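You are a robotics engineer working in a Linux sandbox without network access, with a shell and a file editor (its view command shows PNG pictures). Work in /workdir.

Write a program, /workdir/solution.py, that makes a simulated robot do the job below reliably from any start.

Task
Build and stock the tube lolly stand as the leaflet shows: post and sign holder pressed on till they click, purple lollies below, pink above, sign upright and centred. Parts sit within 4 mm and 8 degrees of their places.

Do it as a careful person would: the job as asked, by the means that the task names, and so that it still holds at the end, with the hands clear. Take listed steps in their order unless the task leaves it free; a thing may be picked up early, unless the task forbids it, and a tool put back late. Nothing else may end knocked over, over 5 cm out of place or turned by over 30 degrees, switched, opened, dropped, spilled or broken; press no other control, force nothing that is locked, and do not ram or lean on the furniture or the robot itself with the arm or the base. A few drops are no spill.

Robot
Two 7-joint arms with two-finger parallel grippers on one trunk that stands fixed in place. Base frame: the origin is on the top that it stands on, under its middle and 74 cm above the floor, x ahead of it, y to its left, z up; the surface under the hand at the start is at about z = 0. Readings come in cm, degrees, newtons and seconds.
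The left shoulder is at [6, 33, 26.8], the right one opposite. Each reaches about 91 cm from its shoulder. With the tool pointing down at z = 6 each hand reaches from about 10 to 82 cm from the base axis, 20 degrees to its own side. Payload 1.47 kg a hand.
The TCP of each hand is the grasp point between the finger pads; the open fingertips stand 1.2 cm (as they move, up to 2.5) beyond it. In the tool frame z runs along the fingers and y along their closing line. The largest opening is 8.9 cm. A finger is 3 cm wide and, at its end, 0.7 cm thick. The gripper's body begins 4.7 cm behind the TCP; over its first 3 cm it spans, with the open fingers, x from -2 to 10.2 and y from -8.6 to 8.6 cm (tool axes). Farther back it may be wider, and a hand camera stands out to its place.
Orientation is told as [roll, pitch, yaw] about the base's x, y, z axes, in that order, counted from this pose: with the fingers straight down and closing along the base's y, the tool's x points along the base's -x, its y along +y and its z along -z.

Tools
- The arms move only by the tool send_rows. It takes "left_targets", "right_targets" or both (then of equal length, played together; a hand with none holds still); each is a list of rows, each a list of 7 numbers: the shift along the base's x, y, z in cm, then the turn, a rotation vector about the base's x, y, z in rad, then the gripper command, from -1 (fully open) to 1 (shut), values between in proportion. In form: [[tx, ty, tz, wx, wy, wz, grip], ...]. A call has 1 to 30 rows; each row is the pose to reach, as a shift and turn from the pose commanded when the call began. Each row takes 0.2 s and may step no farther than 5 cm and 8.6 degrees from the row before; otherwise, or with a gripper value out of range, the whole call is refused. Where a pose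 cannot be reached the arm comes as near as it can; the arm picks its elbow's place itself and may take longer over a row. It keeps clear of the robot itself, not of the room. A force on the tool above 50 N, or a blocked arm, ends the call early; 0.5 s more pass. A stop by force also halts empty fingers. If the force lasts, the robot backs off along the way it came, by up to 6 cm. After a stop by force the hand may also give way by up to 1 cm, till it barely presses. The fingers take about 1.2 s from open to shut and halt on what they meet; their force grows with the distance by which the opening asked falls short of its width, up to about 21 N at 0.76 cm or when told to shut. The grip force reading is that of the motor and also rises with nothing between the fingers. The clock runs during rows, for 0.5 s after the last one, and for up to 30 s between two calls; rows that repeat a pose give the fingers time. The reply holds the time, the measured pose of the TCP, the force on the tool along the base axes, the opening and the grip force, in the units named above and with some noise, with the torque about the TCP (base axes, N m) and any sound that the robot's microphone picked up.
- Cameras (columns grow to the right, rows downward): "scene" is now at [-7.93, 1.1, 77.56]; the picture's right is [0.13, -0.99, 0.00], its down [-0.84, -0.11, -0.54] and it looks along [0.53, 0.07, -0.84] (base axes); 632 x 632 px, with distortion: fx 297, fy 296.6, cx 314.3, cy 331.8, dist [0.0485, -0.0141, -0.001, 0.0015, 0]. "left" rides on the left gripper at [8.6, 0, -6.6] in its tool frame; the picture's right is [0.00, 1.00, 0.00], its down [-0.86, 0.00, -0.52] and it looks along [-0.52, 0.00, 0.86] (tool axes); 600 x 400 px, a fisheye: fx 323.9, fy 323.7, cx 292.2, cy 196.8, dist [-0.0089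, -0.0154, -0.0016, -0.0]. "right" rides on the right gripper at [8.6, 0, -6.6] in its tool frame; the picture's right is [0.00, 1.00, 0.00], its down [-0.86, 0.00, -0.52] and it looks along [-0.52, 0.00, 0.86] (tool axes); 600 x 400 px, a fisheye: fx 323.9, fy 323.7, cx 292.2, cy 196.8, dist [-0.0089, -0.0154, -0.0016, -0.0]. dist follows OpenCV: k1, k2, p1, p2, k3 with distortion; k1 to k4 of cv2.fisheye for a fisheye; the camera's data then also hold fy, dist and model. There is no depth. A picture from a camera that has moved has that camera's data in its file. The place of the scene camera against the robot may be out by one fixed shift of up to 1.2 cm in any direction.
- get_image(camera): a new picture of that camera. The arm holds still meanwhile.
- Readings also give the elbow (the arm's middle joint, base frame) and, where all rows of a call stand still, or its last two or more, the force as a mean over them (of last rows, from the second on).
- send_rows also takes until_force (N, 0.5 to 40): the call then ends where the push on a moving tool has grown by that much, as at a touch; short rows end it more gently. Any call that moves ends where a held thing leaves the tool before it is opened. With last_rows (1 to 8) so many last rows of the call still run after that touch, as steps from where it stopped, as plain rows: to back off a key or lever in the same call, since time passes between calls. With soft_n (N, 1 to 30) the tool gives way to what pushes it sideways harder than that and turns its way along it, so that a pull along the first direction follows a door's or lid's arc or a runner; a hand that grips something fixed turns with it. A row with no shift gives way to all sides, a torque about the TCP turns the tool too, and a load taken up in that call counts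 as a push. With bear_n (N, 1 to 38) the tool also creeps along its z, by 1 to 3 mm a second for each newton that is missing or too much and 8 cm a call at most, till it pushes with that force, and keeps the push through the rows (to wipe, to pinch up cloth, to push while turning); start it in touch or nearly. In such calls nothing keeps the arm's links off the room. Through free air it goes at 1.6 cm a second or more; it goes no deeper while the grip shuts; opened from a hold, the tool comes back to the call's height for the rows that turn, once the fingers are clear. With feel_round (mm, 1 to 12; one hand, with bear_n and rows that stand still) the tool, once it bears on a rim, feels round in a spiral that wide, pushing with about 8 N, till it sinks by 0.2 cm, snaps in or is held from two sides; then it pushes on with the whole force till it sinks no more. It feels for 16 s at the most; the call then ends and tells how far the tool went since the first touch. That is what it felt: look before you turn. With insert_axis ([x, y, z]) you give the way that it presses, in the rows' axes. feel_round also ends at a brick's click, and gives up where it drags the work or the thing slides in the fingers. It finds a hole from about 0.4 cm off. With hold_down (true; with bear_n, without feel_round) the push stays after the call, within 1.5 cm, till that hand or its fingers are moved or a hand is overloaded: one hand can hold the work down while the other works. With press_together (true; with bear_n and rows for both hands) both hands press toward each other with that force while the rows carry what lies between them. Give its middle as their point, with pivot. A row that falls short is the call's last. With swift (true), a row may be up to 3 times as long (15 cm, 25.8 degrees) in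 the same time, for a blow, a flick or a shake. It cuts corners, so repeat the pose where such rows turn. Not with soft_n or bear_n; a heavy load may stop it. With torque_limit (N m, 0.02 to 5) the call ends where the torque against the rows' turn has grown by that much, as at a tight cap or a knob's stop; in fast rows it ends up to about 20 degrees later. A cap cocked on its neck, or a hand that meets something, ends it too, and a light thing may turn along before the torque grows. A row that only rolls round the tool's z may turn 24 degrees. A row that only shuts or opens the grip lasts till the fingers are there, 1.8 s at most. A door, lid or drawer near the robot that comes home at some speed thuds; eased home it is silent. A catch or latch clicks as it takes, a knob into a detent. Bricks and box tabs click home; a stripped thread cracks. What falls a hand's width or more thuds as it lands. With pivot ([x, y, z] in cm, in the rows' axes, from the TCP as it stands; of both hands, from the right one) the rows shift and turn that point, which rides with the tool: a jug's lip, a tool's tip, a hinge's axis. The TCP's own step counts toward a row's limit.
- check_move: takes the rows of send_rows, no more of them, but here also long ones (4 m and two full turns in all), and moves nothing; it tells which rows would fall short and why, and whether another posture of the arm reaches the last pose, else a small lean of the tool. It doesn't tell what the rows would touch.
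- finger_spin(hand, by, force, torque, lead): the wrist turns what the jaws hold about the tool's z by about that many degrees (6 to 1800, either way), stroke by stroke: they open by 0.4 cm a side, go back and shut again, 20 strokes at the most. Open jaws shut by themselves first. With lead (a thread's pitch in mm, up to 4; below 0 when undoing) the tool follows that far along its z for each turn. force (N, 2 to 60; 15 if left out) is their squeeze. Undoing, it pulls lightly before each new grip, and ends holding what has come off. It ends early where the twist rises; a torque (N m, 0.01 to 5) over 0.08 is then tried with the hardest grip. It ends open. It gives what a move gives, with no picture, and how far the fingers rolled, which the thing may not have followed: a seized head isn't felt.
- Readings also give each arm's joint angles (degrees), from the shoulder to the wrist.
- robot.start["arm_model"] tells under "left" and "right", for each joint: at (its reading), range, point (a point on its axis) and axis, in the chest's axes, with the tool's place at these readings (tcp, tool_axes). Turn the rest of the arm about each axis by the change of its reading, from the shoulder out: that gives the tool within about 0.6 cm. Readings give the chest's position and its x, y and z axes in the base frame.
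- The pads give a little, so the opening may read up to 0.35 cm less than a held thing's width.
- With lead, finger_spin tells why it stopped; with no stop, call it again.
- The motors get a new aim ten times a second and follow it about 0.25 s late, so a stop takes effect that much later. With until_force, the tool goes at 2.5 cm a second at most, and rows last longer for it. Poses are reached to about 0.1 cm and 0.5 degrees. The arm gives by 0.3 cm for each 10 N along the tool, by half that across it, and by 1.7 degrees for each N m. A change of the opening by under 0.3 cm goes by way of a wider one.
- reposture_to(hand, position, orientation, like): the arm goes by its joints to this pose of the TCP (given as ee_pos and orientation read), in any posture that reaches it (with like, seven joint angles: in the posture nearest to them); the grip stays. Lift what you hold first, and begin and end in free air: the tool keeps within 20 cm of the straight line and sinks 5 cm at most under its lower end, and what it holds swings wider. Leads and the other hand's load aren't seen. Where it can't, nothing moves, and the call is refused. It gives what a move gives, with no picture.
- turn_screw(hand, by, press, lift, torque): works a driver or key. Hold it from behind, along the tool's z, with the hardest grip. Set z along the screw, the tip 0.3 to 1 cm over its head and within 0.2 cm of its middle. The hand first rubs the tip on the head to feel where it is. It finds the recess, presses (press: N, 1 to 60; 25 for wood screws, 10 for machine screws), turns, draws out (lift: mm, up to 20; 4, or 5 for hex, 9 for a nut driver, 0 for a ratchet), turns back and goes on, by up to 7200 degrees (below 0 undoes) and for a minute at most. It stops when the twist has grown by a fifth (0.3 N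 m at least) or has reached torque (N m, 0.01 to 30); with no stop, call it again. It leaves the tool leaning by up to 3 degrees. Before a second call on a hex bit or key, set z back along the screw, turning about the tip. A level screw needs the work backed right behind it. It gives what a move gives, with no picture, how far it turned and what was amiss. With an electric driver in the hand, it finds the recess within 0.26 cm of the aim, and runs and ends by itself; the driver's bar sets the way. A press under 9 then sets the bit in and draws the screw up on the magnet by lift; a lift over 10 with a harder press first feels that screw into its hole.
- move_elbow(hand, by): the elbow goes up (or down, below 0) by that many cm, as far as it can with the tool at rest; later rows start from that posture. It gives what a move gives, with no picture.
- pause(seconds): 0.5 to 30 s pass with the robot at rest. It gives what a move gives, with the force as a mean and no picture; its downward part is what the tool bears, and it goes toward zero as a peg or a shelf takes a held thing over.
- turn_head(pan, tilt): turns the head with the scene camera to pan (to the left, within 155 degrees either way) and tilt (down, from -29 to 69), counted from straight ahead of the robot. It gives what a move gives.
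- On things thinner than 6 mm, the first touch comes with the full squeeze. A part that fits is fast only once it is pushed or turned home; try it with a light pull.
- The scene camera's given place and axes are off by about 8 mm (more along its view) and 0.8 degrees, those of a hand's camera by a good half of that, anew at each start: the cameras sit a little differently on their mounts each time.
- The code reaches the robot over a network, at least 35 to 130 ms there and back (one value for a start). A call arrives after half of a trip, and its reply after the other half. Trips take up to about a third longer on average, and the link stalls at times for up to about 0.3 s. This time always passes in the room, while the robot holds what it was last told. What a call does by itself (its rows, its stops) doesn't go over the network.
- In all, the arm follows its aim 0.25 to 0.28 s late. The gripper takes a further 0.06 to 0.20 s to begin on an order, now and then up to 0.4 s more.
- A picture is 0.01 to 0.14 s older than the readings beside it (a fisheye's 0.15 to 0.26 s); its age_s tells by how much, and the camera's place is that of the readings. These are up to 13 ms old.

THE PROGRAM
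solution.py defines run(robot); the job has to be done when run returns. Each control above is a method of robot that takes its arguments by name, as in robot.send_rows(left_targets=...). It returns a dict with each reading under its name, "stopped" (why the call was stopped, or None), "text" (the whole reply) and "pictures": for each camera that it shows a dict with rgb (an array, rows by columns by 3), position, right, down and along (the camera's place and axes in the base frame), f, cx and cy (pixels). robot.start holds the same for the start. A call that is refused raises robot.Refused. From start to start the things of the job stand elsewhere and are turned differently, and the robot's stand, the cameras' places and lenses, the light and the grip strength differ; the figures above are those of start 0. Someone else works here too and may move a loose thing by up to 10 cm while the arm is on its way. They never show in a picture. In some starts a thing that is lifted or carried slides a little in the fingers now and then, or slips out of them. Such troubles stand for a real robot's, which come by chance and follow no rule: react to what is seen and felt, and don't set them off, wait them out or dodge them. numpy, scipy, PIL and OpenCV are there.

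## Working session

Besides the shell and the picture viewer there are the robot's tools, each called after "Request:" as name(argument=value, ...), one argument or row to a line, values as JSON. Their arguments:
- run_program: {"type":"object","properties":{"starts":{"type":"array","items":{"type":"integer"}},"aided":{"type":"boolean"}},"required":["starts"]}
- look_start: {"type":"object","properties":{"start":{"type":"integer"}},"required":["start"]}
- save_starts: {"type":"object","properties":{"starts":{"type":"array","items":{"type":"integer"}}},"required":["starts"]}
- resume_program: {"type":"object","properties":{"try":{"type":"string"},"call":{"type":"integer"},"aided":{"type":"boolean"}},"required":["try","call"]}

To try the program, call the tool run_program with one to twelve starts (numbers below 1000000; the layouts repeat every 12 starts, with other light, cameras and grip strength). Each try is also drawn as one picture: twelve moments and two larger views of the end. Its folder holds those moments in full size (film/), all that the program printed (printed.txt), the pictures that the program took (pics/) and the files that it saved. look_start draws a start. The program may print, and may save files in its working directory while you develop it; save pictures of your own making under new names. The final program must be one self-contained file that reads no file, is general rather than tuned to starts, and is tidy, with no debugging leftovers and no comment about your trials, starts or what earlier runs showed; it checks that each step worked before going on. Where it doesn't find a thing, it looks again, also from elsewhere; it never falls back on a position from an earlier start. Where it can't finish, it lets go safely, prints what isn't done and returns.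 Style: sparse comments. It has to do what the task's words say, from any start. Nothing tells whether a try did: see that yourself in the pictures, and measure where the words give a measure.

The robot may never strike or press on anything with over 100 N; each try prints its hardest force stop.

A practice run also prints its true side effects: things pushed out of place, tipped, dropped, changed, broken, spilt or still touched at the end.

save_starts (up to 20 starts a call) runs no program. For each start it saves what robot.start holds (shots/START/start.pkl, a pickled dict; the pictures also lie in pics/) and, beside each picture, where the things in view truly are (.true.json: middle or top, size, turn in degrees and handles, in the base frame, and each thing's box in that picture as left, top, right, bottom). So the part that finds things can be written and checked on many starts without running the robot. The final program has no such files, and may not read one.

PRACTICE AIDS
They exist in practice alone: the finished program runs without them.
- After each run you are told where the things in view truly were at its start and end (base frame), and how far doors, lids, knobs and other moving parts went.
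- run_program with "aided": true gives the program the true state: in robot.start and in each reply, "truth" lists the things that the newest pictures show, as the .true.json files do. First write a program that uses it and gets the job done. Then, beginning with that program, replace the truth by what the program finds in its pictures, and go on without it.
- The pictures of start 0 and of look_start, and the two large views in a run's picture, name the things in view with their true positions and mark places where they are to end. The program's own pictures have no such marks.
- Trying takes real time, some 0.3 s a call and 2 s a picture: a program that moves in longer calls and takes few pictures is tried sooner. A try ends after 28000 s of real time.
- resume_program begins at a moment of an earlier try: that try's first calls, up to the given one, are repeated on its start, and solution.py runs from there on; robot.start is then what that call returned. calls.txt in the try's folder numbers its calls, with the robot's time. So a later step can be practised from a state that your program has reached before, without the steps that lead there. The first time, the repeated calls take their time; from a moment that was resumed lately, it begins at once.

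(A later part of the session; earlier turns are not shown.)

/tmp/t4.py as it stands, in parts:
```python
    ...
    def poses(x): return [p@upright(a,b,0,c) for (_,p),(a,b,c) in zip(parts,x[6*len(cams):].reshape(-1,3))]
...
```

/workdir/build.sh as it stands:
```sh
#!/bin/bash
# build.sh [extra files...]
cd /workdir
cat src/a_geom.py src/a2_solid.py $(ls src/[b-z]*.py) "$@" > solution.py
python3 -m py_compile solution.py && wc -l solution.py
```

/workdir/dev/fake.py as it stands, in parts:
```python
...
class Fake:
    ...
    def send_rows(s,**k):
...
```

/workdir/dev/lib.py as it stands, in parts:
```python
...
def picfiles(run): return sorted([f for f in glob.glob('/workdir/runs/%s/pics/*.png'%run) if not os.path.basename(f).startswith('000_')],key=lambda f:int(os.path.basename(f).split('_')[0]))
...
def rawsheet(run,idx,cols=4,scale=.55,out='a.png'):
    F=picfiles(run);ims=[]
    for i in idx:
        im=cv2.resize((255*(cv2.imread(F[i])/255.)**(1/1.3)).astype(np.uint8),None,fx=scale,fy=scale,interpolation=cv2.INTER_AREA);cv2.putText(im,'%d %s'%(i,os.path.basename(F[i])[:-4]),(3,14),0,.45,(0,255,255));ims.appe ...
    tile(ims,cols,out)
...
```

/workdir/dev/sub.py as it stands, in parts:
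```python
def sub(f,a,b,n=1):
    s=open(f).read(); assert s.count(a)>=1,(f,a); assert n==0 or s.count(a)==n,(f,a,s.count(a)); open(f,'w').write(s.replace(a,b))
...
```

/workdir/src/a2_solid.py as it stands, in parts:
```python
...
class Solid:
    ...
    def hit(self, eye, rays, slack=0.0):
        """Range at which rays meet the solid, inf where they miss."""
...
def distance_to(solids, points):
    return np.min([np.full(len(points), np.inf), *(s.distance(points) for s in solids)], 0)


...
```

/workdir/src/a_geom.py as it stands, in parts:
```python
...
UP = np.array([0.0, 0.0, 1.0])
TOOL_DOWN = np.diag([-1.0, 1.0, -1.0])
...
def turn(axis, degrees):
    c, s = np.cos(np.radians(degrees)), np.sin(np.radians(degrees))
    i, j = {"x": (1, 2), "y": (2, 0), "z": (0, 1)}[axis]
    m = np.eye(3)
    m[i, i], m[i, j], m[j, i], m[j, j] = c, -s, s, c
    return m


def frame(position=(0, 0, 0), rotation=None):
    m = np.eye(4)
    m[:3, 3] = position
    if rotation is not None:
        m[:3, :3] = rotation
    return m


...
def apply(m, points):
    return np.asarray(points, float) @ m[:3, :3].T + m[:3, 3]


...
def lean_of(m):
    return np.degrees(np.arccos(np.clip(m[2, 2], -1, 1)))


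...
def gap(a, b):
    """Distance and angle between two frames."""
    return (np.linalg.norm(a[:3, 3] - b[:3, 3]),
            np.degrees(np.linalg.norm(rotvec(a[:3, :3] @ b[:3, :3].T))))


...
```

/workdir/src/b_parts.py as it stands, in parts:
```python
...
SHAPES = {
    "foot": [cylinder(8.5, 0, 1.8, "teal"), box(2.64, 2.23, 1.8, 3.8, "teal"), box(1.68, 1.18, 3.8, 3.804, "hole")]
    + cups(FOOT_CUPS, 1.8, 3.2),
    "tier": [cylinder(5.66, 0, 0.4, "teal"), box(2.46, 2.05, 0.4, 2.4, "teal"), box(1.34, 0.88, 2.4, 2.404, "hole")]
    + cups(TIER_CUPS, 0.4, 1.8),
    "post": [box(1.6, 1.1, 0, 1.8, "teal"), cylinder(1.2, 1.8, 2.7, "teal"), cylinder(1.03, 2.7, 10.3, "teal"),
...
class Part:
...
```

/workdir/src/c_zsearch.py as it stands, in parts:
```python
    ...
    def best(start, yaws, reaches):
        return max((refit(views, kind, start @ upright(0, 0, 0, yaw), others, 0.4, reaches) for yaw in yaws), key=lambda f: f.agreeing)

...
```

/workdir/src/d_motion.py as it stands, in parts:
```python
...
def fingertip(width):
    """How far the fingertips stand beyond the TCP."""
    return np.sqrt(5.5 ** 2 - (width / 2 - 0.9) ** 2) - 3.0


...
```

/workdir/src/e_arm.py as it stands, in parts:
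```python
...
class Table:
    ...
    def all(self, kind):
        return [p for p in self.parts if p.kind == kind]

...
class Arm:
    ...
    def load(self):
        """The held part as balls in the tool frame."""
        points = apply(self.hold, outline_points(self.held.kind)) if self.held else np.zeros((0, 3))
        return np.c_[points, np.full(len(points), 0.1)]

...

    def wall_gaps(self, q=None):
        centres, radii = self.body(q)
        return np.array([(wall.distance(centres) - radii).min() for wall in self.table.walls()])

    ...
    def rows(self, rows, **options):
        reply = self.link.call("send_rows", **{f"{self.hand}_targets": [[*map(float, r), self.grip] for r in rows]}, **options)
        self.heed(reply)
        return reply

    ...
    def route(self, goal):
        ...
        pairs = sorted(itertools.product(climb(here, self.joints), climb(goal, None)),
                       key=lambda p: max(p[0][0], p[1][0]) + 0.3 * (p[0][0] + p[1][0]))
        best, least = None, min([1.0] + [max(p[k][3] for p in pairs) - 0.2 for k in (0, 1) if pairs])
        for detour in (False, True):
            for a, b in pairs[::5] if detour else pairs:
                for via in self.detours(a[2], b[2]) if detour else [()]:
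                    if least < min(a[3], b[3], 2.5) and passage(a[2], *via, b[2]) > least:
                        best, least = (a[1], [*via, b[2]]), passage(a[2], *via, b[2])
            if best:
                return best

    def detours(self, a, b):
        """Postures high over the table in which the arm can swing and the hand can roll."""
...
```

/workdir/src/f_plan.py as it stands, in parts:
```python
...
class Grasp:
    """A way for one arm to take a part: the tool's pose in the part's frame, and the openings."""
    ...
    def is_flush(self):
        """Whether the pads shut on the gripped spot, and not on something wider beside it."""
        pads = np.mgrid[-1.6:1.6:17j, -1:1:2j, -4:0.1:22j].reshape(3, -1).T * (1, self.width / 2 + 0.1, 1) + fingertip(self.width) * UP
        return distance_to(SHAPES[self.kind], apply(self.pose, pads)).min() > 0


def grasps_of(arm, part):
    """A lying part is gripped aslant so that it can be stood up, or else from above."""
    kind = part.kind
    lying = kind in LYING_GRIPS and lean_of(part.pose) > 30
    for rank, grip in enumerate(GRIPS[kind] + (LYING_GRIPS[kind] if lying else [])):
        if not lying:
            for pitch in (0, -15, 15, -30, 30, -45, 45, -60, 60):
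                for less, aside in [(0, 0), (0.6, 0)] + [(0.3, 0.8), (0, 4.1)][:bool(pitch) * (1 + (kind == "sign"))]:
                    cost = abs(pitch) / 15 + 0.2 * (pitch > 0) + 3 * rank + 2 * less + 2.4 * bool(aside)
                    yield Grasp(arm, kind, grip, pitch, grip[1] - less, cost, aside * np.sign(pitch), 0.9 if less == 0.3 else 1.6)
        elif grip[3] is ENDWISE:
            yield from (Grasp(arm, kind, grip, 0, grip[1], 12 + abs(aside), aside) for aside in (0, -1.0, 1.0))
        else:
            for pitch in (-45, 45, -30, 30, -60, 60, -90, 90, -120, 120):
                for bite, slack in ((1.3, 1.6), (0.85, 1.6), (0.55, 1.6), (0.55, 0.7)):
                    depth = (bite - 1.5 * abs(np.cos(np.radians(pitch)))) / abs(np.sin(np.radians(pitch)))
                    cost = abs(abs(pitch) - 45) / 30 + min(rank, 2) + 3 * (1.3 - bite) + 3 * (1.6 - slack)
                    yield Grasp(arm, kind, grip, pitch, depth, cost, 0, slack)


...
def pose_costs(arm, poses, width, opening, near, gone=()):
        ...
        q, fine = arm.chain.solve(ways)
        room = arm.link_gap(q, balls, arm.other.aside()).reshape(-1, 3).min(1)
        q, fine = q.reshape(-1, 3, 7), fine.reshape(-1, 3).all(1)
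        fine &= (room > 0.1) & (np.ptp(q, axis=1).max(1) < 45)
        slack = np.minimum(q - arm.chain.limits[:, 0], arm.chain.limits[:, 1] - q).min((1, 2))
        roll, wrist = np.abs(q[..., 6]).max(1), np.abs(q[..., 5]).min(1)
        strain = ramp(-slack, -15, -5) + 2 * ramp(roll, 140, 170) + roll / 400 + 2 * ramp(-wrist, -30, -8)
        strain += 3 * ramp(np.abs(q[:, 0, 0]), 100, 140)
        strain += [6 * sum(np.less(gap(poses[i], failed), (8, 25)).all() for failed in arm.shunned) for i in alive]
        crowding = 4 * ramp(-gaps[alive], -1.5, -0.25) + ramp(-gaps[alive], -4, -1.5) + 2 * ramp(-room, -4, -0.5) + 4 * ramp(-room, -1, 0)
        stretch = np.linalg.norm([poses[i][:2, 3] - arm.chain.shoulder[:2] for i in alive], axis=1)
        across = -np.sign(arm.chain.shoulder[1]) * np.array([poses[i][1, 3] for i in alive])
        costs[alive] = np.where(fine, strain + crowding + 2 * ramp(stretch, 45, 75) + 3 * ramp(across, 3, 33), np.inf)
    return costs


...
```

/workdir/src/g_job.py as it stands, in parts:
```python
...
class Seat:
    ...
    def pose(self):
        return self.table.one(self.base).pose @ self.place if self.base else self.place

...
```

```bash
cd /workdir && cat > /tmp/a.py <<'E'
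exec(open('/workdir/dev/lib.py').read())
run='050_start142'
F=picfiles(run)
calls=[l.split() for l in open('runs/%s/calls.txt'%run)]
G=[c for c in calls if c[3]=='get_image']
print(len(F),len(G))
import json
prev=None
for i,(f,g) in enumerate(zip(F,G)):
    p=json.load(open(f[:-4]+'.json'))
    if p['position'][2]<24: print(i,g[:2],os.path.basename(f),np.array(p['position']),np.array(p['along']))
E
python3 /tmp/a.py; cat runs/050_start142/pics/001_*.json | head -c 600
```

```text
276 276
10 ['43', '139.6'] 058_left.png [30.8   1.17 21.67] [ 0.44  0.   -0.9 ]
11 ['45', '142.6'] 060_left.png [40.5  -8.6  21.69] [ 0.    0.44 -0.9 ]
12 ['47', '145.7'] 062_left.png [50.28  1.15 21.67] [-0.44 -0.   -0.9 ]
13 ['49', '148.7'] 065_left.png [40.56 10.87 21.72] [ 0.   -0.44 -0.9 ]
14 ['52', '156.2'] 068_right.png [30.82  1.13 21.77] [ 0.44  0.   -0.9 ]
15 ['54', '162.8'] 071_right.png [40.55 -8.62 21.83] [ 0.    0.44 -0.9 ]
16 ['56', '165.8'] 074_right.png [50.26  1.11 21.8 ] [-0.44  0.   -0.9 ]
17 ['58', '168.9'] 076_right.png [40.51 10.9  21.78] [ 0.   -0.44 -0.9 ]
18 ['62', '176.3'] 081_left.png [54.41 37.45 21.37] [-0.51  0.   -0.86]
19 ['73', '199.5'] 094_left.png [40.04 -5.01 19.31] [-0.37  0.36 -0.86]
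20 ['74', '199.9'] 095_right.png [ 33.95 -27.18  22.91] [ 0.    0.83 -0.56]
21 ['81', '211.2'] 103_left.png [39.9  -4.92 21.97] [-0.36  0.35 -0.86]
22 ['82', '211.6'] 104_right.png [ 33.95 -27.18  22.91] [ 0.    0.83 -0.56]
23 ['87', '221.0'] 109_left.png [28.91 55.91 21.34] [-0.37 -0.36 -0.86]
31 ['114', '266.1'] 140_left.png [56.55 33.74 22.38] [-0.51 -0.51 -0.69]
32 ['116', '269.6'] 142_left.png [25.83 35.98 18.57] [ 0.59 -0.58 -0.56]
40 ['133', '300.7'] 161_right.png [27.93  5.23 22.39] [ 0.51  0.51 -0.69]
41 ['135', '307.5'] 163_right.png [53.89 -0.6  18.62] [-0.42  0.72 -0.56]
43 ['141', '319.8'] 170_left.png [36.51 17.44 18.64] [-0.62  0.36 -0.69]
44 ['153', '361.8'] 184_left.png [45.79 -1.31 17.12] [-0.36  0.62 -0.69]
45 ['154', '362.2'] 185_right.png [13.32  0.31 22.86] [ 0.8   0.22 -0.56]
46 ['160', '372.3'] 192_left.png [46.51 -2.69 19.27] [-0.36  0.62 -0.7 ]
47 ['161', '372.7'] 193_right.png [13.32  0.32 22.87] [ 0.8   0.22 -0.56]
48 ['167', '392.3'] 200_left.png [32.11 24.23 18.68] [-0.69  0.19 -0.69]
56 ['194', '438.0'] 229_left.png [56.35 20.41 22.31] [-0.36 -0.63 -0.69]
57 ['196', '441.0'] 231_left.png [34.6  23.05 18.55] [ 0.41 -0.72 -0.56]
58 ['198', '442.9'] 233_left.png [47.19 24.48 23.91] [ 0.   -0.83 -0.56]
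65 ['213', '469.6'] 249_right.png [ 34.59 -17.29  18.7 ] [ 0.41  0.72 -0.56]
66 ['215', '472.0'] 251_right.png [ 52.25 -19.64  18.63] [-0.22  0.8  -0.56]
68 ['222', '490.2'] 259_left.png [-0.62 54.52 14.73] [ 0.8  -0.39 -0.46]
69 ['225', '499.1'] 262_left.png [ 6.67 61.18 13.01] [ 0.8  -0.38 -0.46]
70 ['229', '504.4'] 266_left.png [ 6.35 58.59 10.71] [ 0.8  -0.37 -0.48]
78 ['264', '579.7'] 303_left.png [53.01 23.68 18.59] [-0.21 -0.8  -0.56]
79 ['266', '585.1'] 306_left.png [23.78  1.22 18.5 ] [ 0.83 -0.   -0.56]
87 ['286', '621.5'] 327_right.png [ 40.97 -21.36  18.62] [ 0.22  0.8  -0.56]
90 ['295', '667.7'] 337_left.png [16.48 42.32 18.09] [ 0.3  -0.83 -0.47]
91 ['298', '671.8'] 340_left.png [26.81 45.09 10.82] [ 0.3  -0.82 -0.48]
92 ['302', '676.6'] 344_left.png [21.84 41.39 10.66] [ 0.3  -0.83 -0.47]
100 ['331', '722.5'] 374_left.png [48.06 35.04 18.6 ] [-0.8  -0.22 -0.56]
101 ['333', '725.0'] 376_left.png [19.57 51.5  18.48] [ 0.22 -0.8  -0.55]
102 ['335', '727.7'] 378_left.png [53.25 23.63 23.93] [-0.21 -0.8  -0.56]
109 ['353', '762.4'] 397_right.png [25.52  8.74 22.41] [-0.    0.72 -0.69]
110 ['355', '765.3'] 399_right.png [31.56  6.42 18.78] [-0.21  0.8  -0.56]
112 ['363', '797.2'] 408_left.png [24.01 44.51 17.58] [ 0.05 -0.51 -0.86]
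113 ['367', '802.3'] 412_left.png [19.1  41.37 19.1 ] [ 0.05 -0.51 -0.86]
114 ['371', '808.8'] 416_left.png [22.3  41.3  17.35] [ 0.05 -0.51 -0.86]
122 ['402', '872.0'] 449_left.png [32.1  19.03 23.88] [ 0.54 -0.64 -0.56]
129 ['422', '916.5'] 470_right.png [ 56.98 -20.    23.97] [-0.35  0.75 -0.56]
130 ['428', '943.2'] 476_left.png [24.7  43.63 17.65] [ 0.03 -0.48 -0.87]
131 ['432', '948.5'] 480_left.png [15.69 42.87 22.64] [ 0.03 -0.49 -0.87]
132 ['437', '955.6'] 485_left.png [22.64 40.53 17.34] [ 0.04 -0.48 -0.87]
148 ['488', '1056.0'] 538_left.png [24.01 44.07 17.23] [ 0.06 -0.51 -0.86]
149 ['492', '1062.6'] 542_left.png [22.31 41.13 16.87] [ 0.06 -0.52 -0.85]
157 ['518', '1108.1'] 569_left.png [47.09 24.4  23.95] [ 0.   -0.83 -0.56]
165 ['539', '1160.4'] 591_left.png [24.78 43.1  17.53] [ 0.04 -0.49 -0.87]
166 ['543', '1170.0'] 595_left.png [23.14 40.22 17.25] [ 0.03 -0.49 -0.87]
174 ['570', '1213.0'] 623_left.png [47.14 24.48 23.94] [ 0.   -0.83 -0.55]
182 ['590', '1253.9'] 644_left.png [37.47 37.73 16.31] [-0.47 -0.18 -0.86]
183 ['593', '1256.9'] 647_left.png [28.81 31.9  22.12] [-0.47 -0.19 -0.86]
184 ['596', '1260.6'] 650_left.png [32.82 33.57 17.52] [-0.47 -0.18 -0.86]
192 ['625', '1320.9'] 680_left.png [35.46 21.39 23.91] [ 0.42 -0.72 -0.56]
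200 ['649', '1377.6'] 704_left.png [27.15 44.68 17.02] [ 0.04 -0.49 -0.87]
201 ['653', '1388.2'] 709_left.png [22.89 40.03 17.68] [ 0.04 -0.48 -0.87]
217 ['704', '1490.1'] 761_left.png [27.16 44.71 17.22] [ 0.03 -0.49 -0.87]
218 ['708', '1500.6'] 765_left.png [23.1  40.06 17.59] [ 0.04 -0.48 -0.88]
226 ['740', '1564.2'] 798_left.png [32.16 18.98 23.97] [ 0.54 -0.63 -0.56]
234 ['766', '1633.4'] 825_left.png [26.95 44.88 16.99] [ 0.05 -0.49 -0.87]
235 ['770', '1643.9'] 829_left.png [22.74 40.08 17.31] [ 0.05 -0.49 -0.87]
243 ['797', '1684.1'] 856_left.png [57.02 22.36 23.94] [-0.35 -0.75 -0.56]
251 ['822', '1746.2'] 882_left.png [27.38 44.36 16.69] [ 0.04 -0.5  -0.87]
252 ['826', '1756.7'] 886_left.png [23.09 39.79 17.25] [ 0.04 -0.49 -0.87]
260 ['853', '1801.5'] 914_left.png [47.   24.36 23.92] [ 0.   -0.83 -0.56]
268 ['873', '1844.0'] 934_left.png [11.92 41.32 12.8 ] [ 0.53 -0.79 -0.31]
269 ['877', '1850.8'] 938_left.png [19.34 48.55  6.92] [ 0.53 -0.79 -0.3 ]
270 ['881', '1857.5'] 942_left.png [15.81 43.4   8.49] [ 0.53 -0.79 -0.3 ]
271 ['889', '1907.1'] 951_right.png [16.76 28.55 18.35] [ 0.36 -0.35 -0.86]
272 ['893', '1912.3'] 955_right.png [25.39 36.43 18.55] [ 0.36 -0.35 -0.86]
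273 ['897', '1917.2'] 959_right.png [21.1  32.47 16.47] [ 0.36 -0.35 -0.86]
274 ['909', '1970.7'] 971_right.png [ 40.49 -39.98  11.39] [-0.52 -0.01 -0.86]
275 ['910', '1971.1'] 972_left.png [ 35.05 -12.59  20.69] [-0.21 -0.8  -0.56]cat: 'runs/050_start142/pics/001_*.json': No such file or directory
```

```bash
cd /workdir && cat > /tmp/a.py <<'E'
exec(open('/workdir/dev/lib.py').read())
rawsheet('050_start142',[70,90,92,114,132,149,166,184,201,218,270,273],3,.8)
E
python3 /tmp/a.py
```

```text
(no output)
```

View /workdir/pics/a.png

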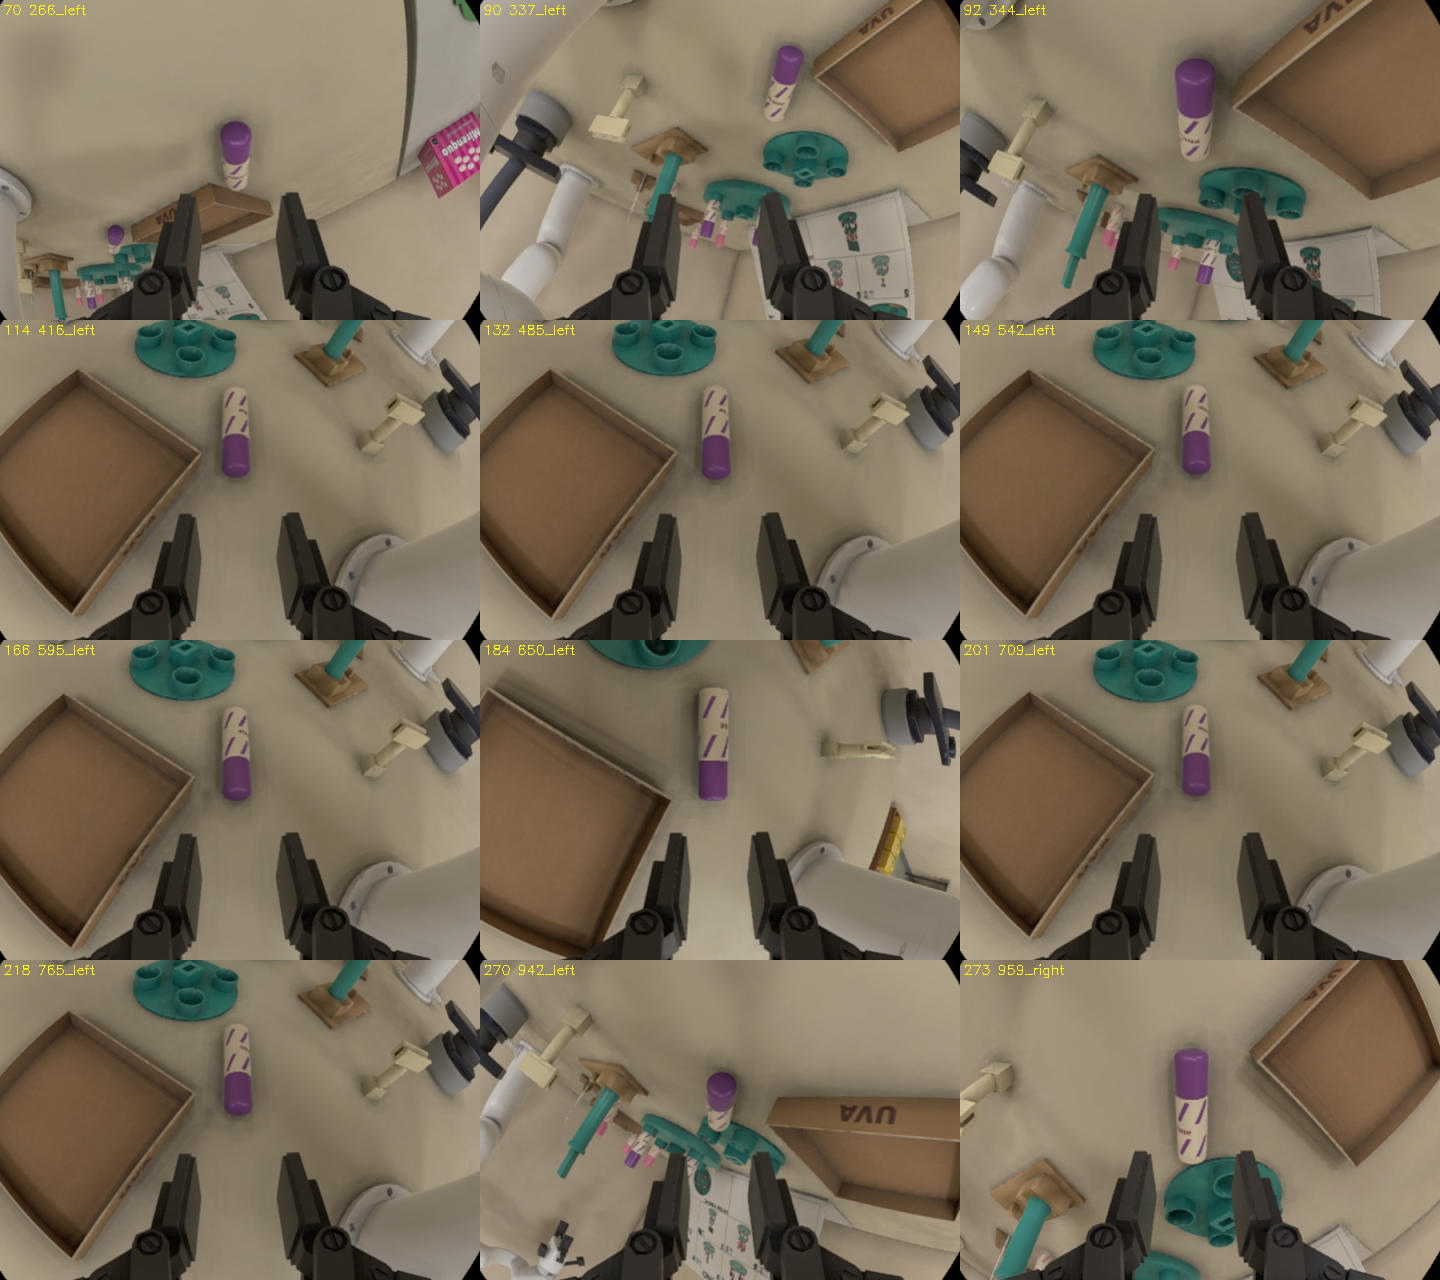

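```bash
cd /workdir && cp -r src keep/src_v2 && cat > /tmp/lim.py <<'E'
_LIMIT=520
E
./build.sh dev/rec.py /tmp/lim.py
```

```text
2074 solution.py
```

Request:
run_program(
  starts=[142],
  aided=true,
)

```text
start 142: the program ran to its end; ended at 830 s after 416 calls; force stops 0; side effects: none; picture: runs/051_start142/film.png
truly, at the start (base frame, cm): weighted stand foot middle [40.5, 1.0, 1.9], turned 0.0 degrees; upper tier middle [36.4, 20.7, 1.2], turned -93.0 degrees; stand sign middle [21.9, -12.3, 5.1], turned -84.0 degrees; purple tube lolly middle [20.3, 27.3, 4.0], turned 2.0 degrees; purple tube lolly middle [25.9, 23.5, 4.0], turned -78.0 degrees; purple tube lolly middle [45.8, 37.4, 4.0], turned 176.0 degrees; purple tube lolly middle [22.8, 49.9, 4.0], turned 73.0 degrees; pink tube lolly middle [31.1, -17.6, 4.0], turned 175.0 degrees; pink tube lolly middle [44.0, -13.2, 4.0], turned 102.0 degrees; pink tube lolly middle [27.7, -6.3, 4.0], turned -20.0 degrees; pink tube lolly middle [44.5, -31.1, 4.0], turned -41.0 degrees; stand post middle [22.6, 9.7, 8.2], turned -109.0 degrees; sign holder middle [13.7, 18.4, 3.9], turned -149.0 degrees; leaflet middle [61.4, 5.7, 13.3], turned -90.0 degrees; grape lolly tray middle [33.0, 39.0, 1.1], turned -90.0 degrees; parts block middle [21.5, 6.4, 1.3], turned -109.0 degrees
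truly, at the end (base frame, cm): weighted stand foot middle [40.5, 1.0, 1.9], turned 0.0 degrees; upper tier middle [40.5, 1.0, 13.8], turned 180.0 degrees; stand sign middle [40.5, 1.1, 25.8], turned 0.0 degrees; purple tube lolly middle [40.5, -5.6, 5.8], turned -28.0 degrees; purple tube lolly middle [47.1, 1.1, 5.8], turned -121.0 degrees; purple tube lolly middle [33.9, 1.1, 5.8], turned 131.0 degrees; purple tube lolly middle [40.6, 7.6, 5.8], turned -2.0 degrees; pink tube lolly middle [43.5, 4.0, 17.0], turned -155.0 degrees; pink tube lolly middle [43.4, -1.9, 17.0], turned -108.0 degrees; pink tube lolly middle [37.7, 3.9, 17.0], turned 99.0 degrees; pink tube lolly middle [37.7, -1.9, 17.0], turned 16.0 degrees; stand post middle [40.5, 1.0, 9.4], turned 0.0 degrees; sign holder middle [40.5, 1.1, 19.0], turned 180.0 degrees; grape lolly tray middle [33.0, 39.0, 1.1], turned -90.0 degrees; strawberry lolly tray middle [33.9, -25.5, 1.1], turned -86.0 degrees
The stand is built and stocked.
calls 417, real 472 s, cpu 60 s
```

```bash
cd /workdir && sed -n '87,96p;229,242p;302,312p;371,382p;437,448p' runs/050_start142/calls.txt | tr '\n' ';' ; cat > solution.py <<'E'
def show(r):
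    print({k:r[k] for k in ('left_ee_pos','left_orientation','left_width','left_contact_force')})
def pic(robot):
    r=robot.get_image(camera='left')
    print([(t['centre'],t['tilt'],t['yaw']) for t in r['truth'] if 'purple' in t['name']])
def run(robot):
    show(robot.start);pic(robot)
    for w in (2.6,2.0,1.5,1.0,0):
        r=robot.send_rows(left_targets=[[0,0,0,0,0,0,1-2*w/8.9]]*3);show(r);pic(robot)
E
```

```text
87 221.0 s get_image;88 221.1 s check_move;89 222.9 s send_rows;90 225.3 s send_rows;91 226.7 s send_rows;92 227.7 s send_rows;93 229.8 s send_rows;94 231.4 s send_rows;95 233.6 s reposture_to;96 235.1 s send_rows;229 504.4 s get_image;230 504.6 s check_move;231 505.6 s send_rows;232 508.2 s send_rows;233 509.0 s send_rows;234 510.4 s send_rows;235 511.4 s send_rows;236 513.6 s send_rows;237 515.1 s send_rows;238 517.5 s reposture_to;239 520.6 s reposture_to;240 523.6 s send_rows;241 525.2 s send_rows;242 528.7 s reposture_to;302 676.6 s get_image;303 676.8 s check_move;304 677.8 s send_rows;305 680.5 s send_rows;306 681.3 s send_rows;307 682.7 s send_rows;308 683.7 s send_rows;309 686.3 s send_rows;310 687.9 s send_rows;311 689.1 s send_rows;312 690.1 s send_rows;371 808.8 s get_image;372 809.0 s check_move;373 810.0 s send_rows;374 812.2 s send_rows;375 813.6 s send_rows;376 814.6 s send_rows;377 816.2 s send_rows;378 817.4 s send_rows;379 820.9 s send_rows;380 824.0 s reposture_to;381 825.8 s send_rows;382 828.0 s reposture_to;437 955.6 s get_image;438 955.8 s check_move;439 956.8 s send_rows;440 959.0 s send_rows;441 960.4 s send_rows;442 961.4 s send_rows;443 963.1 s send_rows;444 964.3 s send_rows;445 967.1 s send_rows;446 970.3 s reposture_to;447 972.1 s send_rows;448 973.8 s reposture_to;
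```

Request:
resume_program(
  try="050_start142",
  call=440,
  aided=true,
)

```text
start 142: the program ran to its end; ended at 967 s after 11 calls; force stops 0; side effects: none; picture: runs/052_start142/film.png
truly, at the start (base frame, cm): weighted stand foot middle [40.5, 1.0, 1.9], turned 0.0 degrees; upper tier middle [36.4, 20.7, 1.2], turned -93.0 degrees; stand sign middle [21.9, -12.3, 5.1], turned -84.0 degrees; purple tube lolly middle [20.3, 27.3, 4.0], turned 2.0 degrees; purple tube lolly middle [25.9, 23.5, 4.0], turned -78.0 degrees; purple tube lolly middle [45.8, 37.4, 4.0], turned 176.0 degrees; purple tube lolly middle [22.8, 49.9, 4.0], turned 73.0 degrees; pink tube lolly middle [31.1, -17.6, 4.0], turned 175.0 degrees; pink tube lolly middle [44.0, -13.2, 4.0], turned 102.0 degrees; pink tube lolly middle [27.7, -6.3, 4.0], turned -20.0 degrees; pink tube lolly middle [44.5, -31.1, 4.0], turned -41.0 degrees; stand post middle [22.6, 9.7, 8.2], turned -109.0 degrees; sign holder middle [13.7, 18.4, 3.9], turned -149.0 degrees; leaflet middle [61.4, 5.7, 13.3], turned -90.0 degrees; grape lolly tray middle [33.0, 39.0, 1.1], turned -90.0 degrees; parts block middle [21.5, 6.4, 1.3], turned -109.0 degrees
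truly, at the end (base frame, cm): weighted stand foot middle [40.5, 1.0, 1.9], turned 0.0 degrees; upper tier middle [36.4, 20.7, 1.2], turned -93.0 degrees; stand sign middle [21.9, -12.3, 5.1], turned -84.0 degrees; purple tube lolly middle [25.8, 27.6, 1.1], turned 30.0 degrees; purple tube lolly middle [40.5, 7.6, 5.8], turned -107.0 degrees; purple tube lolly middle [33.9, 1.0, 5.8], turned 131.0 degrees; purple tube lolly middle [50.2, -1.6, 1.1], turned 175.0 degrees; pink tube lolly middle [31.1, -17.6, 4.0], turned 175.0 degrees; pink tube lolly middle [44.0, -13.2, 4.0], turned 102.0 degrees; pink tube lolly middle [27.7, -6.3, 4.0], turned -20.0 degrees; pink tube lolly middle [44.5, -31.1, 4.0], turned -41.0 degrees; stand post middle [22.6, 9.7, 8.2], turned -109.0 degrees; sign holder middle [13.7, 18.4, 3.9], turned -149.0 degrees; grape lolly tray middle [33.4, 39.0, 1.1], turned -88.0 degrees; parts block middle [21.5, 6.4, 1.3], turned -109.0 degrees; strawberry lolly tray middle [33.9, -25.5, 1.1], turned -86.0 degrees
{'left_ee_pos': [23.2, 32.88, 3.39], 'left_orientation': [25.2, 53.1, 143.2], 'left_width': 3.72, 'left_contact_force': [0.4, 0.4, 0.4]}
[([25.5, 28.0, 1.1], 90, 29.0), ([40.5, 7.6, 5.8], 0, -107.0), ([33.9, 1.0, 5.8], 0, 131.0), ([50.2, -1.6, 1.1], 90, 175.0)]
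{'left_ee_pos': [23.2, 32.9, 3.4], 'left_orientation': [25.8, 52.8, 143.7], 'left_width': 2.58, 'left_contact_force': [-0.2, 0.2, -0.2]}
[([25.5, 28.0, 1.1], 90, 29.0), ([40.5, 7.6, 5.8], 0, -107.0), ([33.9, 1.0, 5.8], 0, 131.0), ([50.2, -1.6, 1.1], 90, 175.0)]
{'left_ee_pos': [23.2, 32.89, 3.4], 'left_orientation': [25.8, 52.8, 143.7], 'left_width': 2.0, 'left_contact_force': [0.2, 0.3, 0.7]}
[([25.5, 28.0, 1.1], 90, 29.0), ([40.5, 7.6, 5.8], 0, -107.0), ([33.9, 1.0, 5.8], 0, 131.0), ([50.2, -1.6, 1.1], 90, 175.0)]
{'left_ee_pos': [23.2, 32.9, 3.39], 'left_orientation': [25.8, 52.8, 143.7], 'left_width': 1.51, 'left_contact_force': [1.1, -0.5, -0.5]}
[([25.6, 27.9, 1.1], 90, 30.0), ([40.5, 7.6, 5.8], 0, -107.0), ([33.9, 1.0, 5.8], 0, 131.0), ([50.2, -1.6, 1.1], 90, 175.0)]
{'left_ee_pos': [23.2, 32.9, 3.39], 'left_orientation': [25.8, 52.8, 143.7], 'left_width': 0.96, 'left_contact_force': [0.0, -0.8, -0.5]}
[([25.7, 27.6, 1.1], 90, 30.0), ([40.5, 7.6, 5.8], 0, -107.0), ([33.9, 1.0, 5.8], 0, 131.0), ([50.2, -1.6, 1.1], 90, 175.0)]
{'left_ee_pos': [23.2, 32.9, 3.39], 'left_orientation': [25.8, 52.8, 143.7], 'left_width': 0.0, 'left_contact_force': [-0.1, 0.3, 0.5]}
[([25.8, 27.6, 1.1], 90, 30.0), ([40.5, 7.6, 5.8], 0, -107.0), ([33.9, 1.0, 5.8], 0, 131.0), ([50.2, -1.6, 1.1], 90, 175.0)]
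```

```bash
cd /workdir && cat dev/sub.py && cat > /tmp/e.py <<'E'
exec(open('/workdir/dev/sub.py').read())
sub(P,'''                for bite, slack in ((1.3, 1.6), (0.85, 1.6), (0.55, 1.6), (0.55, 0.7)):
                    depth = (bite - 1.5 * abs(np.cos(np.radians(pitch)))) / abs(np.sin(np.radians(pitch)))
                    cost = abs(abs(pitch) - 45) / 30 + min(rank, 2) + 3 * (1.3 - bite) + 3 * (1.6 - slack)
                    yield Grasp(arm, kind, grip, pitch, depth, cost, 0, slack)
''','''                cos, sin = np.abs(turn("z", pitch)[:2, 0])
                for less, slack in ((0, 1.6), (0.45, 1.6), (0.75, 1.6), (0.75, 0.7)):
                    cost = abs(abs(pitch) - 45) / 30 + min(rank, 2) + 3 * less + 3 * (1.6 - slack)
                    yield Grasp(arm, kind, grip, pitch, (1.3 - 1.5 * cos) / sin + less, cost, less * (1 + sin) * np.sign(pitch), slack)
''')
sub(P,'''        strain += [6 * sum(np.less(gap(poses[i], failed), (8, 25)).all() for failed in arm.shunned) for i in alive]
''','''        strain += [6 * arm.failures_near(poses[i]) for i in alive]
''')
sub(A,'''    def wall_gaps(self, q=None):''','''    def failures_near(self, pose):
        return sum(np.less(gap(pose, failed), (8, 25)).all() for failed in self.shunned)

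    def wall_gaps(self, q=None):''')
sub(G,'''            if best:
                break
        return best
''','''            if best and best.arm.failures_near(best.source @ best.pose) < 2:
                break
        return best
''')
E
python3 /tmp/e.py && cat > /tmp/a.py <<'E'
exec(open('/workdir/dev/lib.py').read())
# contact of pads with the part for every grasp
for kind in ('purple','post','holder'):
  for lying in (0,1):
    part=Part(kind,frame((30,0,1),turn('y',90*lying)));rows=[]
    for g in grasps_of(None,part):
        if not g.is_flush(): continue
        pads=np.mgrid[-1.5:1.5:31j,-1:1:2j,-4:0:41j].reshape(3,-1).T*(1,g.width/2-0.12,1)+fingertip(g.width)*UP
        P=apply(g.pose,pads);hit=distance_to(SHAPES[kind],P)<0
        rows.append((hit.sum()/200,lean_of(g.pose@frame(rotation=TOOL_DOWN)),g.cost,g.width,*( (P[hit,2].min(),P[hit,2].max()) if hit.any() else (0,0))))
    R=np.unique(np.round(rows,1),axis=0);print(kind,lying,len(rows));print(R[:9])
E
python3 /tmp/a.py
```

```text
def sub(f,a,b,n=1):
    s=open(f).read(); assert s.count(a)>=1,(f,a); assert n==0 or s.count(a)==n,(f,a,s.count(a)); open(f,'w').write(s.replace(a,b))
A='src/e_arm.py';P='src/f_plan.py';G='src/g_job.py';Z='src/c_zsearch.py';V='src/c_vision.py'
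purple 0 26
[[ 1.9 45.   6.   2.1  5.5  7.9]
 [ 1.9 45.   6.2  2.1  5.5  7.9]
 [ 2.  60.   7.   2.1  5.1  8. ]
 [ 2.  60.   7.2  2.1  5.1  8. ]
 [ 2.1 30.   5.   2.1  5.6  8. ]
 [ 2.1 30.   5.2  2.1  5.6  8. ]
 [ 2.2 15.   2.2  2.1  5.7  8. ]
 [ 2.2 15.   2.4  2.1  5.7  8. ]
 [ 2.3 15.   4.   2.1  5.7  8. ]]
purple 1 123
[[ 1.4 30.   2.8  2.1  6.1  8. ]
 [ 1.4 30.   5.4  2.1  6.1  8. ]
 [ 1.4 45.   2.2  2.1  5.8  8. ]
 [ 1.4 45.   3.2  2.1  3.2  5.4]
 [ 1.4 45.   4.2  2.1  0.4  2.6]
 [ 1.4 45.   5.   2.1  5.8  8. ]
 [ 1.4 45.   6.   2.1  3.2  5.4]
 [ 1.4 45.   7.   2.1  0.4  2.6]
 [ 1.5 30.   0.5  2.1  6.3  8. ]]
post 0 26
[[ 1.4 60.  10.   2.1  6.8  9.1]
 [ 1.4 60.  10.2  2.1  6.8  9.1]
 [ 1.4 60.  13.   2.1  6.8  9.1]
 [ 1.4 60.  13.2  2.1  6.8  9.1]
 [ 1.6 45.   9.   2.1  7.   9.4]
 [ 1.6 45.   9.2  2.1  7.   9.4]
 [ 1.6 45.  12.   2.1  7.   9.4]
 [ 1.6 45.  12.2  2.1  7.   9.4]
 [ 2.6 60.   8.2  2.1  6.1  9.6]]
post 1 520
[[ 1.  45.   4.2  1.2 12.  13.8]
 [ 1.  45.   7.   1.2 12.  13.8]
 [ 1.2 30.   4.8  1.2 12.1 14.3]
 [ 1.2 30.   7.4  1.2 12.1 14.3]
 [ 1.2 45.   3.2  2.1  6.9  8.9]
 [ 1.2 45.   4.2  2.1  4.3  6.3]
 [ 1.2 45.   4.2  2.1  6.9  8.9]
 [ 1.2 45.   4.2  2.1  7.6  9.6]
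 [ 1.2 45.   6.   2.1  6.9  8.9]]
holder 0 52
[[ 1.8  0.   4.2  4.   6.2  7.7]
 [ 1.8 60.  10.   4.   5.8  7.8]
 [ 1.8 60.  10.2  4.   5.8  7.8]
 [ 1.9 30.   8.   4.   5.9  7.8]
 [ 1.9 30.   8.2  4.   5.9  7.8]
 [ 1.9 45.   9.   4.   5.8  7.7]
 [ 1.9 45.   9.2  4.   5.8  7.7]
 [ 2.  15.   5.2  4.   6.   7.8]
 [ 2.  15.   5.4  4.   6.   7.8]]
holder 1 214
[[  0.7  45.    4.2   1.3   3.4   5. ]
 [  0.7  45.    7.    1.3   3.4   5. ]
 [  0.8  60.    4.8   1.3   3.1   5. ]
 [  0.8  60.    7.4   1.3   3.1   5. ]
 [  0.8 120.    6.8   1.3   2.8   4.7]
 [  0.8 120.    6.8   1.3   2.8   5.9]
 [  0.8 120.    9.4   1.3   2.8   4.7]
 [  0.8 120.    9.4   1.3   2.8   5.9]
 [  1.1  30.    1.5   4.    6.6   7.8]]
```

```bash
cd /workdir && cat > /tmp/a.py <<'E'
exec(open('/workdir/dev/lib.py').read())
part=Part('purple',frame((30,0,1),turn('y',90)))
out=[]
for g in list(grasps_of(None,part))[:40]:
    c=apply(g.pose,[(x,0,fingertip(g.width)) for x in (-1.5,1.5)]);d=np.sign(g.pose[0,2]);k=(c[:,0]*d).argmax()
    out.append('%d:%.2f@%.1f'%(lean_of(g.pose@frame(rotation=TOOL_DOWN))+.5,c[k,0]*d,c[k,2]))
print(out)
E
python3 /tmp/a.py; ./build.sh dev/rec.py dev/lim.py
```

```text
['45:1.30@7.4', '45:0.85@7.1', '45:0.55@6.9', '45:0.55@6.9', '45:1.30@7.4', '45:0.85@7.1', '45:0.55@6.9', '45:0.55@6.9', '30:1.30@7.3', '30:0.85@7.0', '30:0.55@6.7', '30:0.55@6.7', '30:1.30@7.3', '30:0.85@7.0', '30:0.55@6.7', '30:0.55@6.7', '60:1.30@7.6', '60:0.85@7.4', '60:0.55@7.2', '60:0.55@7.2', '60:1.30@7.6', '60:0.85@7.4', '60:0.55@7.2', '60:0.55@7.2', '90:1.30@8.1', '90:0.85@8.1', '90:0.55@8.1', '90:0.55@8.1', '90:1.30@5.1', '90:0.85@5.1', '90:0.55@5.1', '90:0.55@5.1', '120:1.30@5.6', '120:0.85@5.8', '120:0.55@6.0', '120:0.55@6.0', '120:1.30@5.6', '120:0.85@5.8', '120:0.55@6.0', '120:0.55@6.0']
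2077 solution.py
```

Request:
resume_program(
  try="050_start142",
  call=448,
  aided=true,
)

```text
start 142: the program ran to its end; ended at 2695 s after 653 calls; force stops 0; side effects: none; picture: runs/053_start142/film.png
truly, at the start (base frame, cm): weighted stand foot middle [40.5, 1.0, 1.9], turned 0.0 degrees; upper tier middle [36.4, 20.7, 1.2], turned -93.0 degrees; stand sign middle [21.9, -12.3, 5.1], turned -84.0 degrees; purple tube lolly middle [20.3, 27.3, 4.0], turned 2.0 degrees; purple tube lolly middle [25.9, 23.5, 4.0], turned -78.0 degrees; purple tube lolly middle [45.8, 37.4, 4.0], turned 176.0 degrees; purple tube lolly middle [22.8, 49.9, 4.0], turned 73.0 degrees; pink tube lolly middle [31.1, -17.6, 4.0], turned 175.0 degrees; pink tube lolly middle [44.0, -13.2, 4.0], turned 102.0 degrees; pink tube lolly middle [27.7, -6.3, 4.0], turned -20.0 degrees; pink tube lolly middle [44.5, -31.1, 4.0], turned -41.0 degrees; stand post middle [22.6, 9.7, 8.2], turned -109.0 degrees; sign holder middle [13.7, 18.4, 3.9], turned -149.0 degrees; leaflet middle [61.4, 5.7, 13.3], turned -90.0 degrees; grape lolly tray middle [33.0, 39.0, 1.1], turned -90.0 degrees; parts block middle [21.5, 6.4, 1.3], turned -109.0 degrees
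truly, at the end (base frame, cm): weighted stand foot middle [40.5, 1.0, 1.9], turned 0.0 degrees; upper tier middle [36.4, 20.7, 1.2], turned -93.0 degrees; stand sign middle [21.9, -12.3, 5.1], turned -84.0 degrees; purple tube lolly middle [47.1, 1.1, 5.8], turned -94.0 degrees; purple tube lolly middle [40.5, 7.6, 5.8], turned -107.0 degrees; purple tube lolly middle [33.9, 1.0, 5.8], turned 131.0 degrees; purple tube lolly middle [50.2, -1.6, 1.1], turned 175.0 degrees; pink tube lolly middle [31.1, -17.6, 4.0], turned 175.0 degrees; pink tube lolly middle [44.0, -13.2, 4.0], turned 102.0 degrees; pink tube lolly middle [27.7, -6.3, 4.0], turned -20.0 degrees; pink tube lolly middle [44.5, -31.1, 4.0], turned -41.0 degrees; stand post middle [22.6, 9.7, 8.2], turned -109.0 degrees; sign holder middle [13.7, 18.4, 3.9], turned -149.0 degrees; grape lolly tray middle [33.4, 39.0, 1.1], turned -88.0 degrees; strawberry lolly tray middle [33.9, -25.5, 1.1], turned -86.0 degrees
Setback: the purple slipped out of the fingers.
Setback: no way was found to grasp the purple part.
Setback: no way was found to grasp the purple part.
Setback: no way was found to grasp the purple part.
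Setback: no way was found to grasp the purple part.
Setback: no way was found to grasp the purple part.
Setback: no way was found to grasp the purple part.
Setback: no way was found to grasp the purple part.
Setback: no way was found to grasp the purple part.
Setback: no way was found to grasp the purple part.
Setback: no way was found to grasp the purple part.
Setback: no way was found to grasp the purple part.
Setback: no way was found to grasp the purple part.
Setback: no way was found to grasp the purple part.
Setback: no way was found to grasp the purple part.
Not done: purple, post, tier, holder, pink, pink, pink, pink, sign, centring the sign
calls 654, real 1379 s, cpu 677 s
```

```bash
cd /workdir && cut -c1-230 runs/053_start142/dev.txt | head -60
```

```text
  53 STOCK 10 views; edges [-52.  67.  66.] [array([-0.2 , -0.1 ,  0.31, -0.55,  0.05,  0.76]), array([ 0.07,  0.04,  0.19, -0.1 , -0.14,  0.24])]
  53       post  [22.65  9.69  0.8 ] lean 0 err[ 0.05 -0.01 -0.05  5.67  0.  ]
  53       purple  [50.55  2.44  1.07] lean 89 err[ 0.08  0.05  0.04  0.   -0.94]
  53       purple  [27.98 24.16  1.18] lean 91 err[0.03 0.03 0.02 0.   0.78]
  53       holder  [13.89 18.36  0.  ] lean 0 err[ 0.19 -0.04  0.   -5.4   0.  ]
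  53       missing [] empty 10
  53 PICK purple right [27.98 24.16  1.18] lean 91 cost 9.9 pitch 90
  68    hover err[ 0.02  0.02 -0.28  0.   -4.39] sup [0.88 0.9  0.92] n 202
  71    picked True w 2.13
  71    placed False  err[ 0.03 -0.01  3.82  0.   -4.1 ] sup [0.88 0.9  0.92] n202
  75    no witness
  76    hold  err[ 0.06 -0.13 -0.21  0.   -3.03] sup [0.81] n68 tip moved [-0.1   0.01  0.47] swing -0.6
  78    hold  err[ 0.08 -0.08 -0.24  0.   -2.18] sup [0.77] n68 tip moved [ 0.01 -0.   -0.  ] swing -1.0
  79    push True off [-0.   -0.06 -0.07] F [-1.3  0.2  2.1]
  81    placed True  err[ 0.14 -0.04 -0.73  0.   -3.  ] sup [0.76] n68
  81 PICK purple right [ 34.14 -43.7    1.07] lean 90 cost 5.8 pitch 60
  97    hover err[0.1  0.02 0.17 0.   2.12] sup [0.78 0.83 0.86] n 141
 103   ! pick the purple slipped out of the fingers
 155 STOCK 19 views; edges [-52.  67.  66.] 
 155       post  [22.65  9.69  0.8 ] lean 0 err[ 0.05 -0.01 -0.05  5.67  0.  ]
 155       purple  [50.55  2.44  1.07] lean 89 err[ 0.08  0.05  0.04  0.   -0.94]
 155       purple  [ 33.92 -44.59   1.07] lean 88 err[ 0.12  0.03  0.14  0.   -2.42]
 155       holder  [13.89 18.36  0.  ] lean 0 err[ 0.19 -0.04  0.   -5.4   0.  ]
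 155       missing [] empty 10
 155 PICK purple right [ 33.92 -44.59   1.07] lean 88 cost 5.8 pitch 60
 168    hover err[ 0.09 -0.09 -0.18  0.   -2.98] sup [0.89 0.9  0.82] n 184
 171    picked True w 2.14
 177    base foot err[0.02 0.12 0.   0.   0.  ] sup [0.54 0.64] n701 moved 0.00 0.0
 177    hold  err[-0.03  0.03  0.02  0.   -0.61] sup [0.73 0.88] n167 tip moved [0.07 0.03 0.07] swing -1.3
 179    push True off [-0.05  0.07 -0.06] F [-1.3 -1.7  3.9]
 183    placed True seat err[0.02 0.02 0.   0.   0.  ] sup [0.77 0.78] n185
 183 SHOVE False purple [50.55  2.44  1.07] -> [50.55  2.44  1.07]
 219 STOCK 15 views; edges [-52.  67.  66.] 
 219       post  [22.65  9.69  0.8 ] lean 0 err[ 0.05 -0.01 -0.05  5.67  0.  ]
 219       purple  [50.55  2.44  1.07] lean 89 err[ 0.08  0.05  0.04  0.   -0.94]
 219       holder  [13.89 18.36  0.  ] lean 0 err[ 0.19 -0.04  0.   -5.4   0.  ]
 219       missing [] empty 9
 219 SHOVE False purple [50.55  2.44  1.07] -> [50.55  2.44  1.07]
 259 STOCK 15 views; edges [-52.  67.  66.] 
 259       post  [22.65  9.69  0.8 ] lean 0 err[ 0.05 -0.01 -0.05  5.67  0.  ]
 259       purple  [50.55  2.44  1.07] lean 89 err[ 0.08  0.05  0.04  0.   -0.94]
 259       holder  [13.89 18.36  0.  ] lean 0 err[ 0.19 -0.04  0.   -5.4   0.  ]
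 259       missing [] empty 9
 259 SHOVE False purple [50.55  2.44  1.07] -> [50.55  2.44  1.07]
 294 STOCK 15 views; edges [-52.  67.  66.] 
 294       post  [22.65  9.69  0.8 ] lean 0 err[ 0.05 -0.01 -0.05  5.67  0.  ]
 294       purple  [50.55  2.44  1.07] lean 89 err[ 0.08  0.05  0.04  0.   -0.94]
 294       holder  [13.89 18.36  0.  ] lean 0 err[ 0.19 -0.04  0.   -5.4   0.  ]
 294       missing [] empty 9
 294 SHOVE False purple [50.55  2.44  1.07] -> [50.55  2.44  1.07]
 336 STOCK 15 views; edges [-52.  67.  66.] 
 336       post  [22.65  9.69  0.8 ] lean 0 err[ 0.05 -0.01 -0.05  5.67  0.  ]
 336       purple  [50.55  2.44  1.07] lean 89 err[ 0.08  0.05  0.04  0.   -0.94]
 336       holder  [13.89 18.36  0.  ] lean 0 err[ 0.19 -0.04  0.   -5.4   0.  ]
 336       missing [] empty 9
 336 SHOVE False purple [50.55  2.44  1.07] -> [50.55  2.44  1.07]
 372 STOCK 15 views; edges [-52.  67.  66.] 
 372       post  [22.65  9.69  0.8 ] lean 0 err[ 0.05 -0.01 -0.05  5.67  0.  ]
 372       purple  [50.55  2.44  1.07] lean 89 err[ 0.08  0.05  0.04  0.   -0.94]
 372       holder  [13.89 18.36  0.  ] lean 0 err[ 0.19 -0.04  0.   -5.4   0.  ]
```

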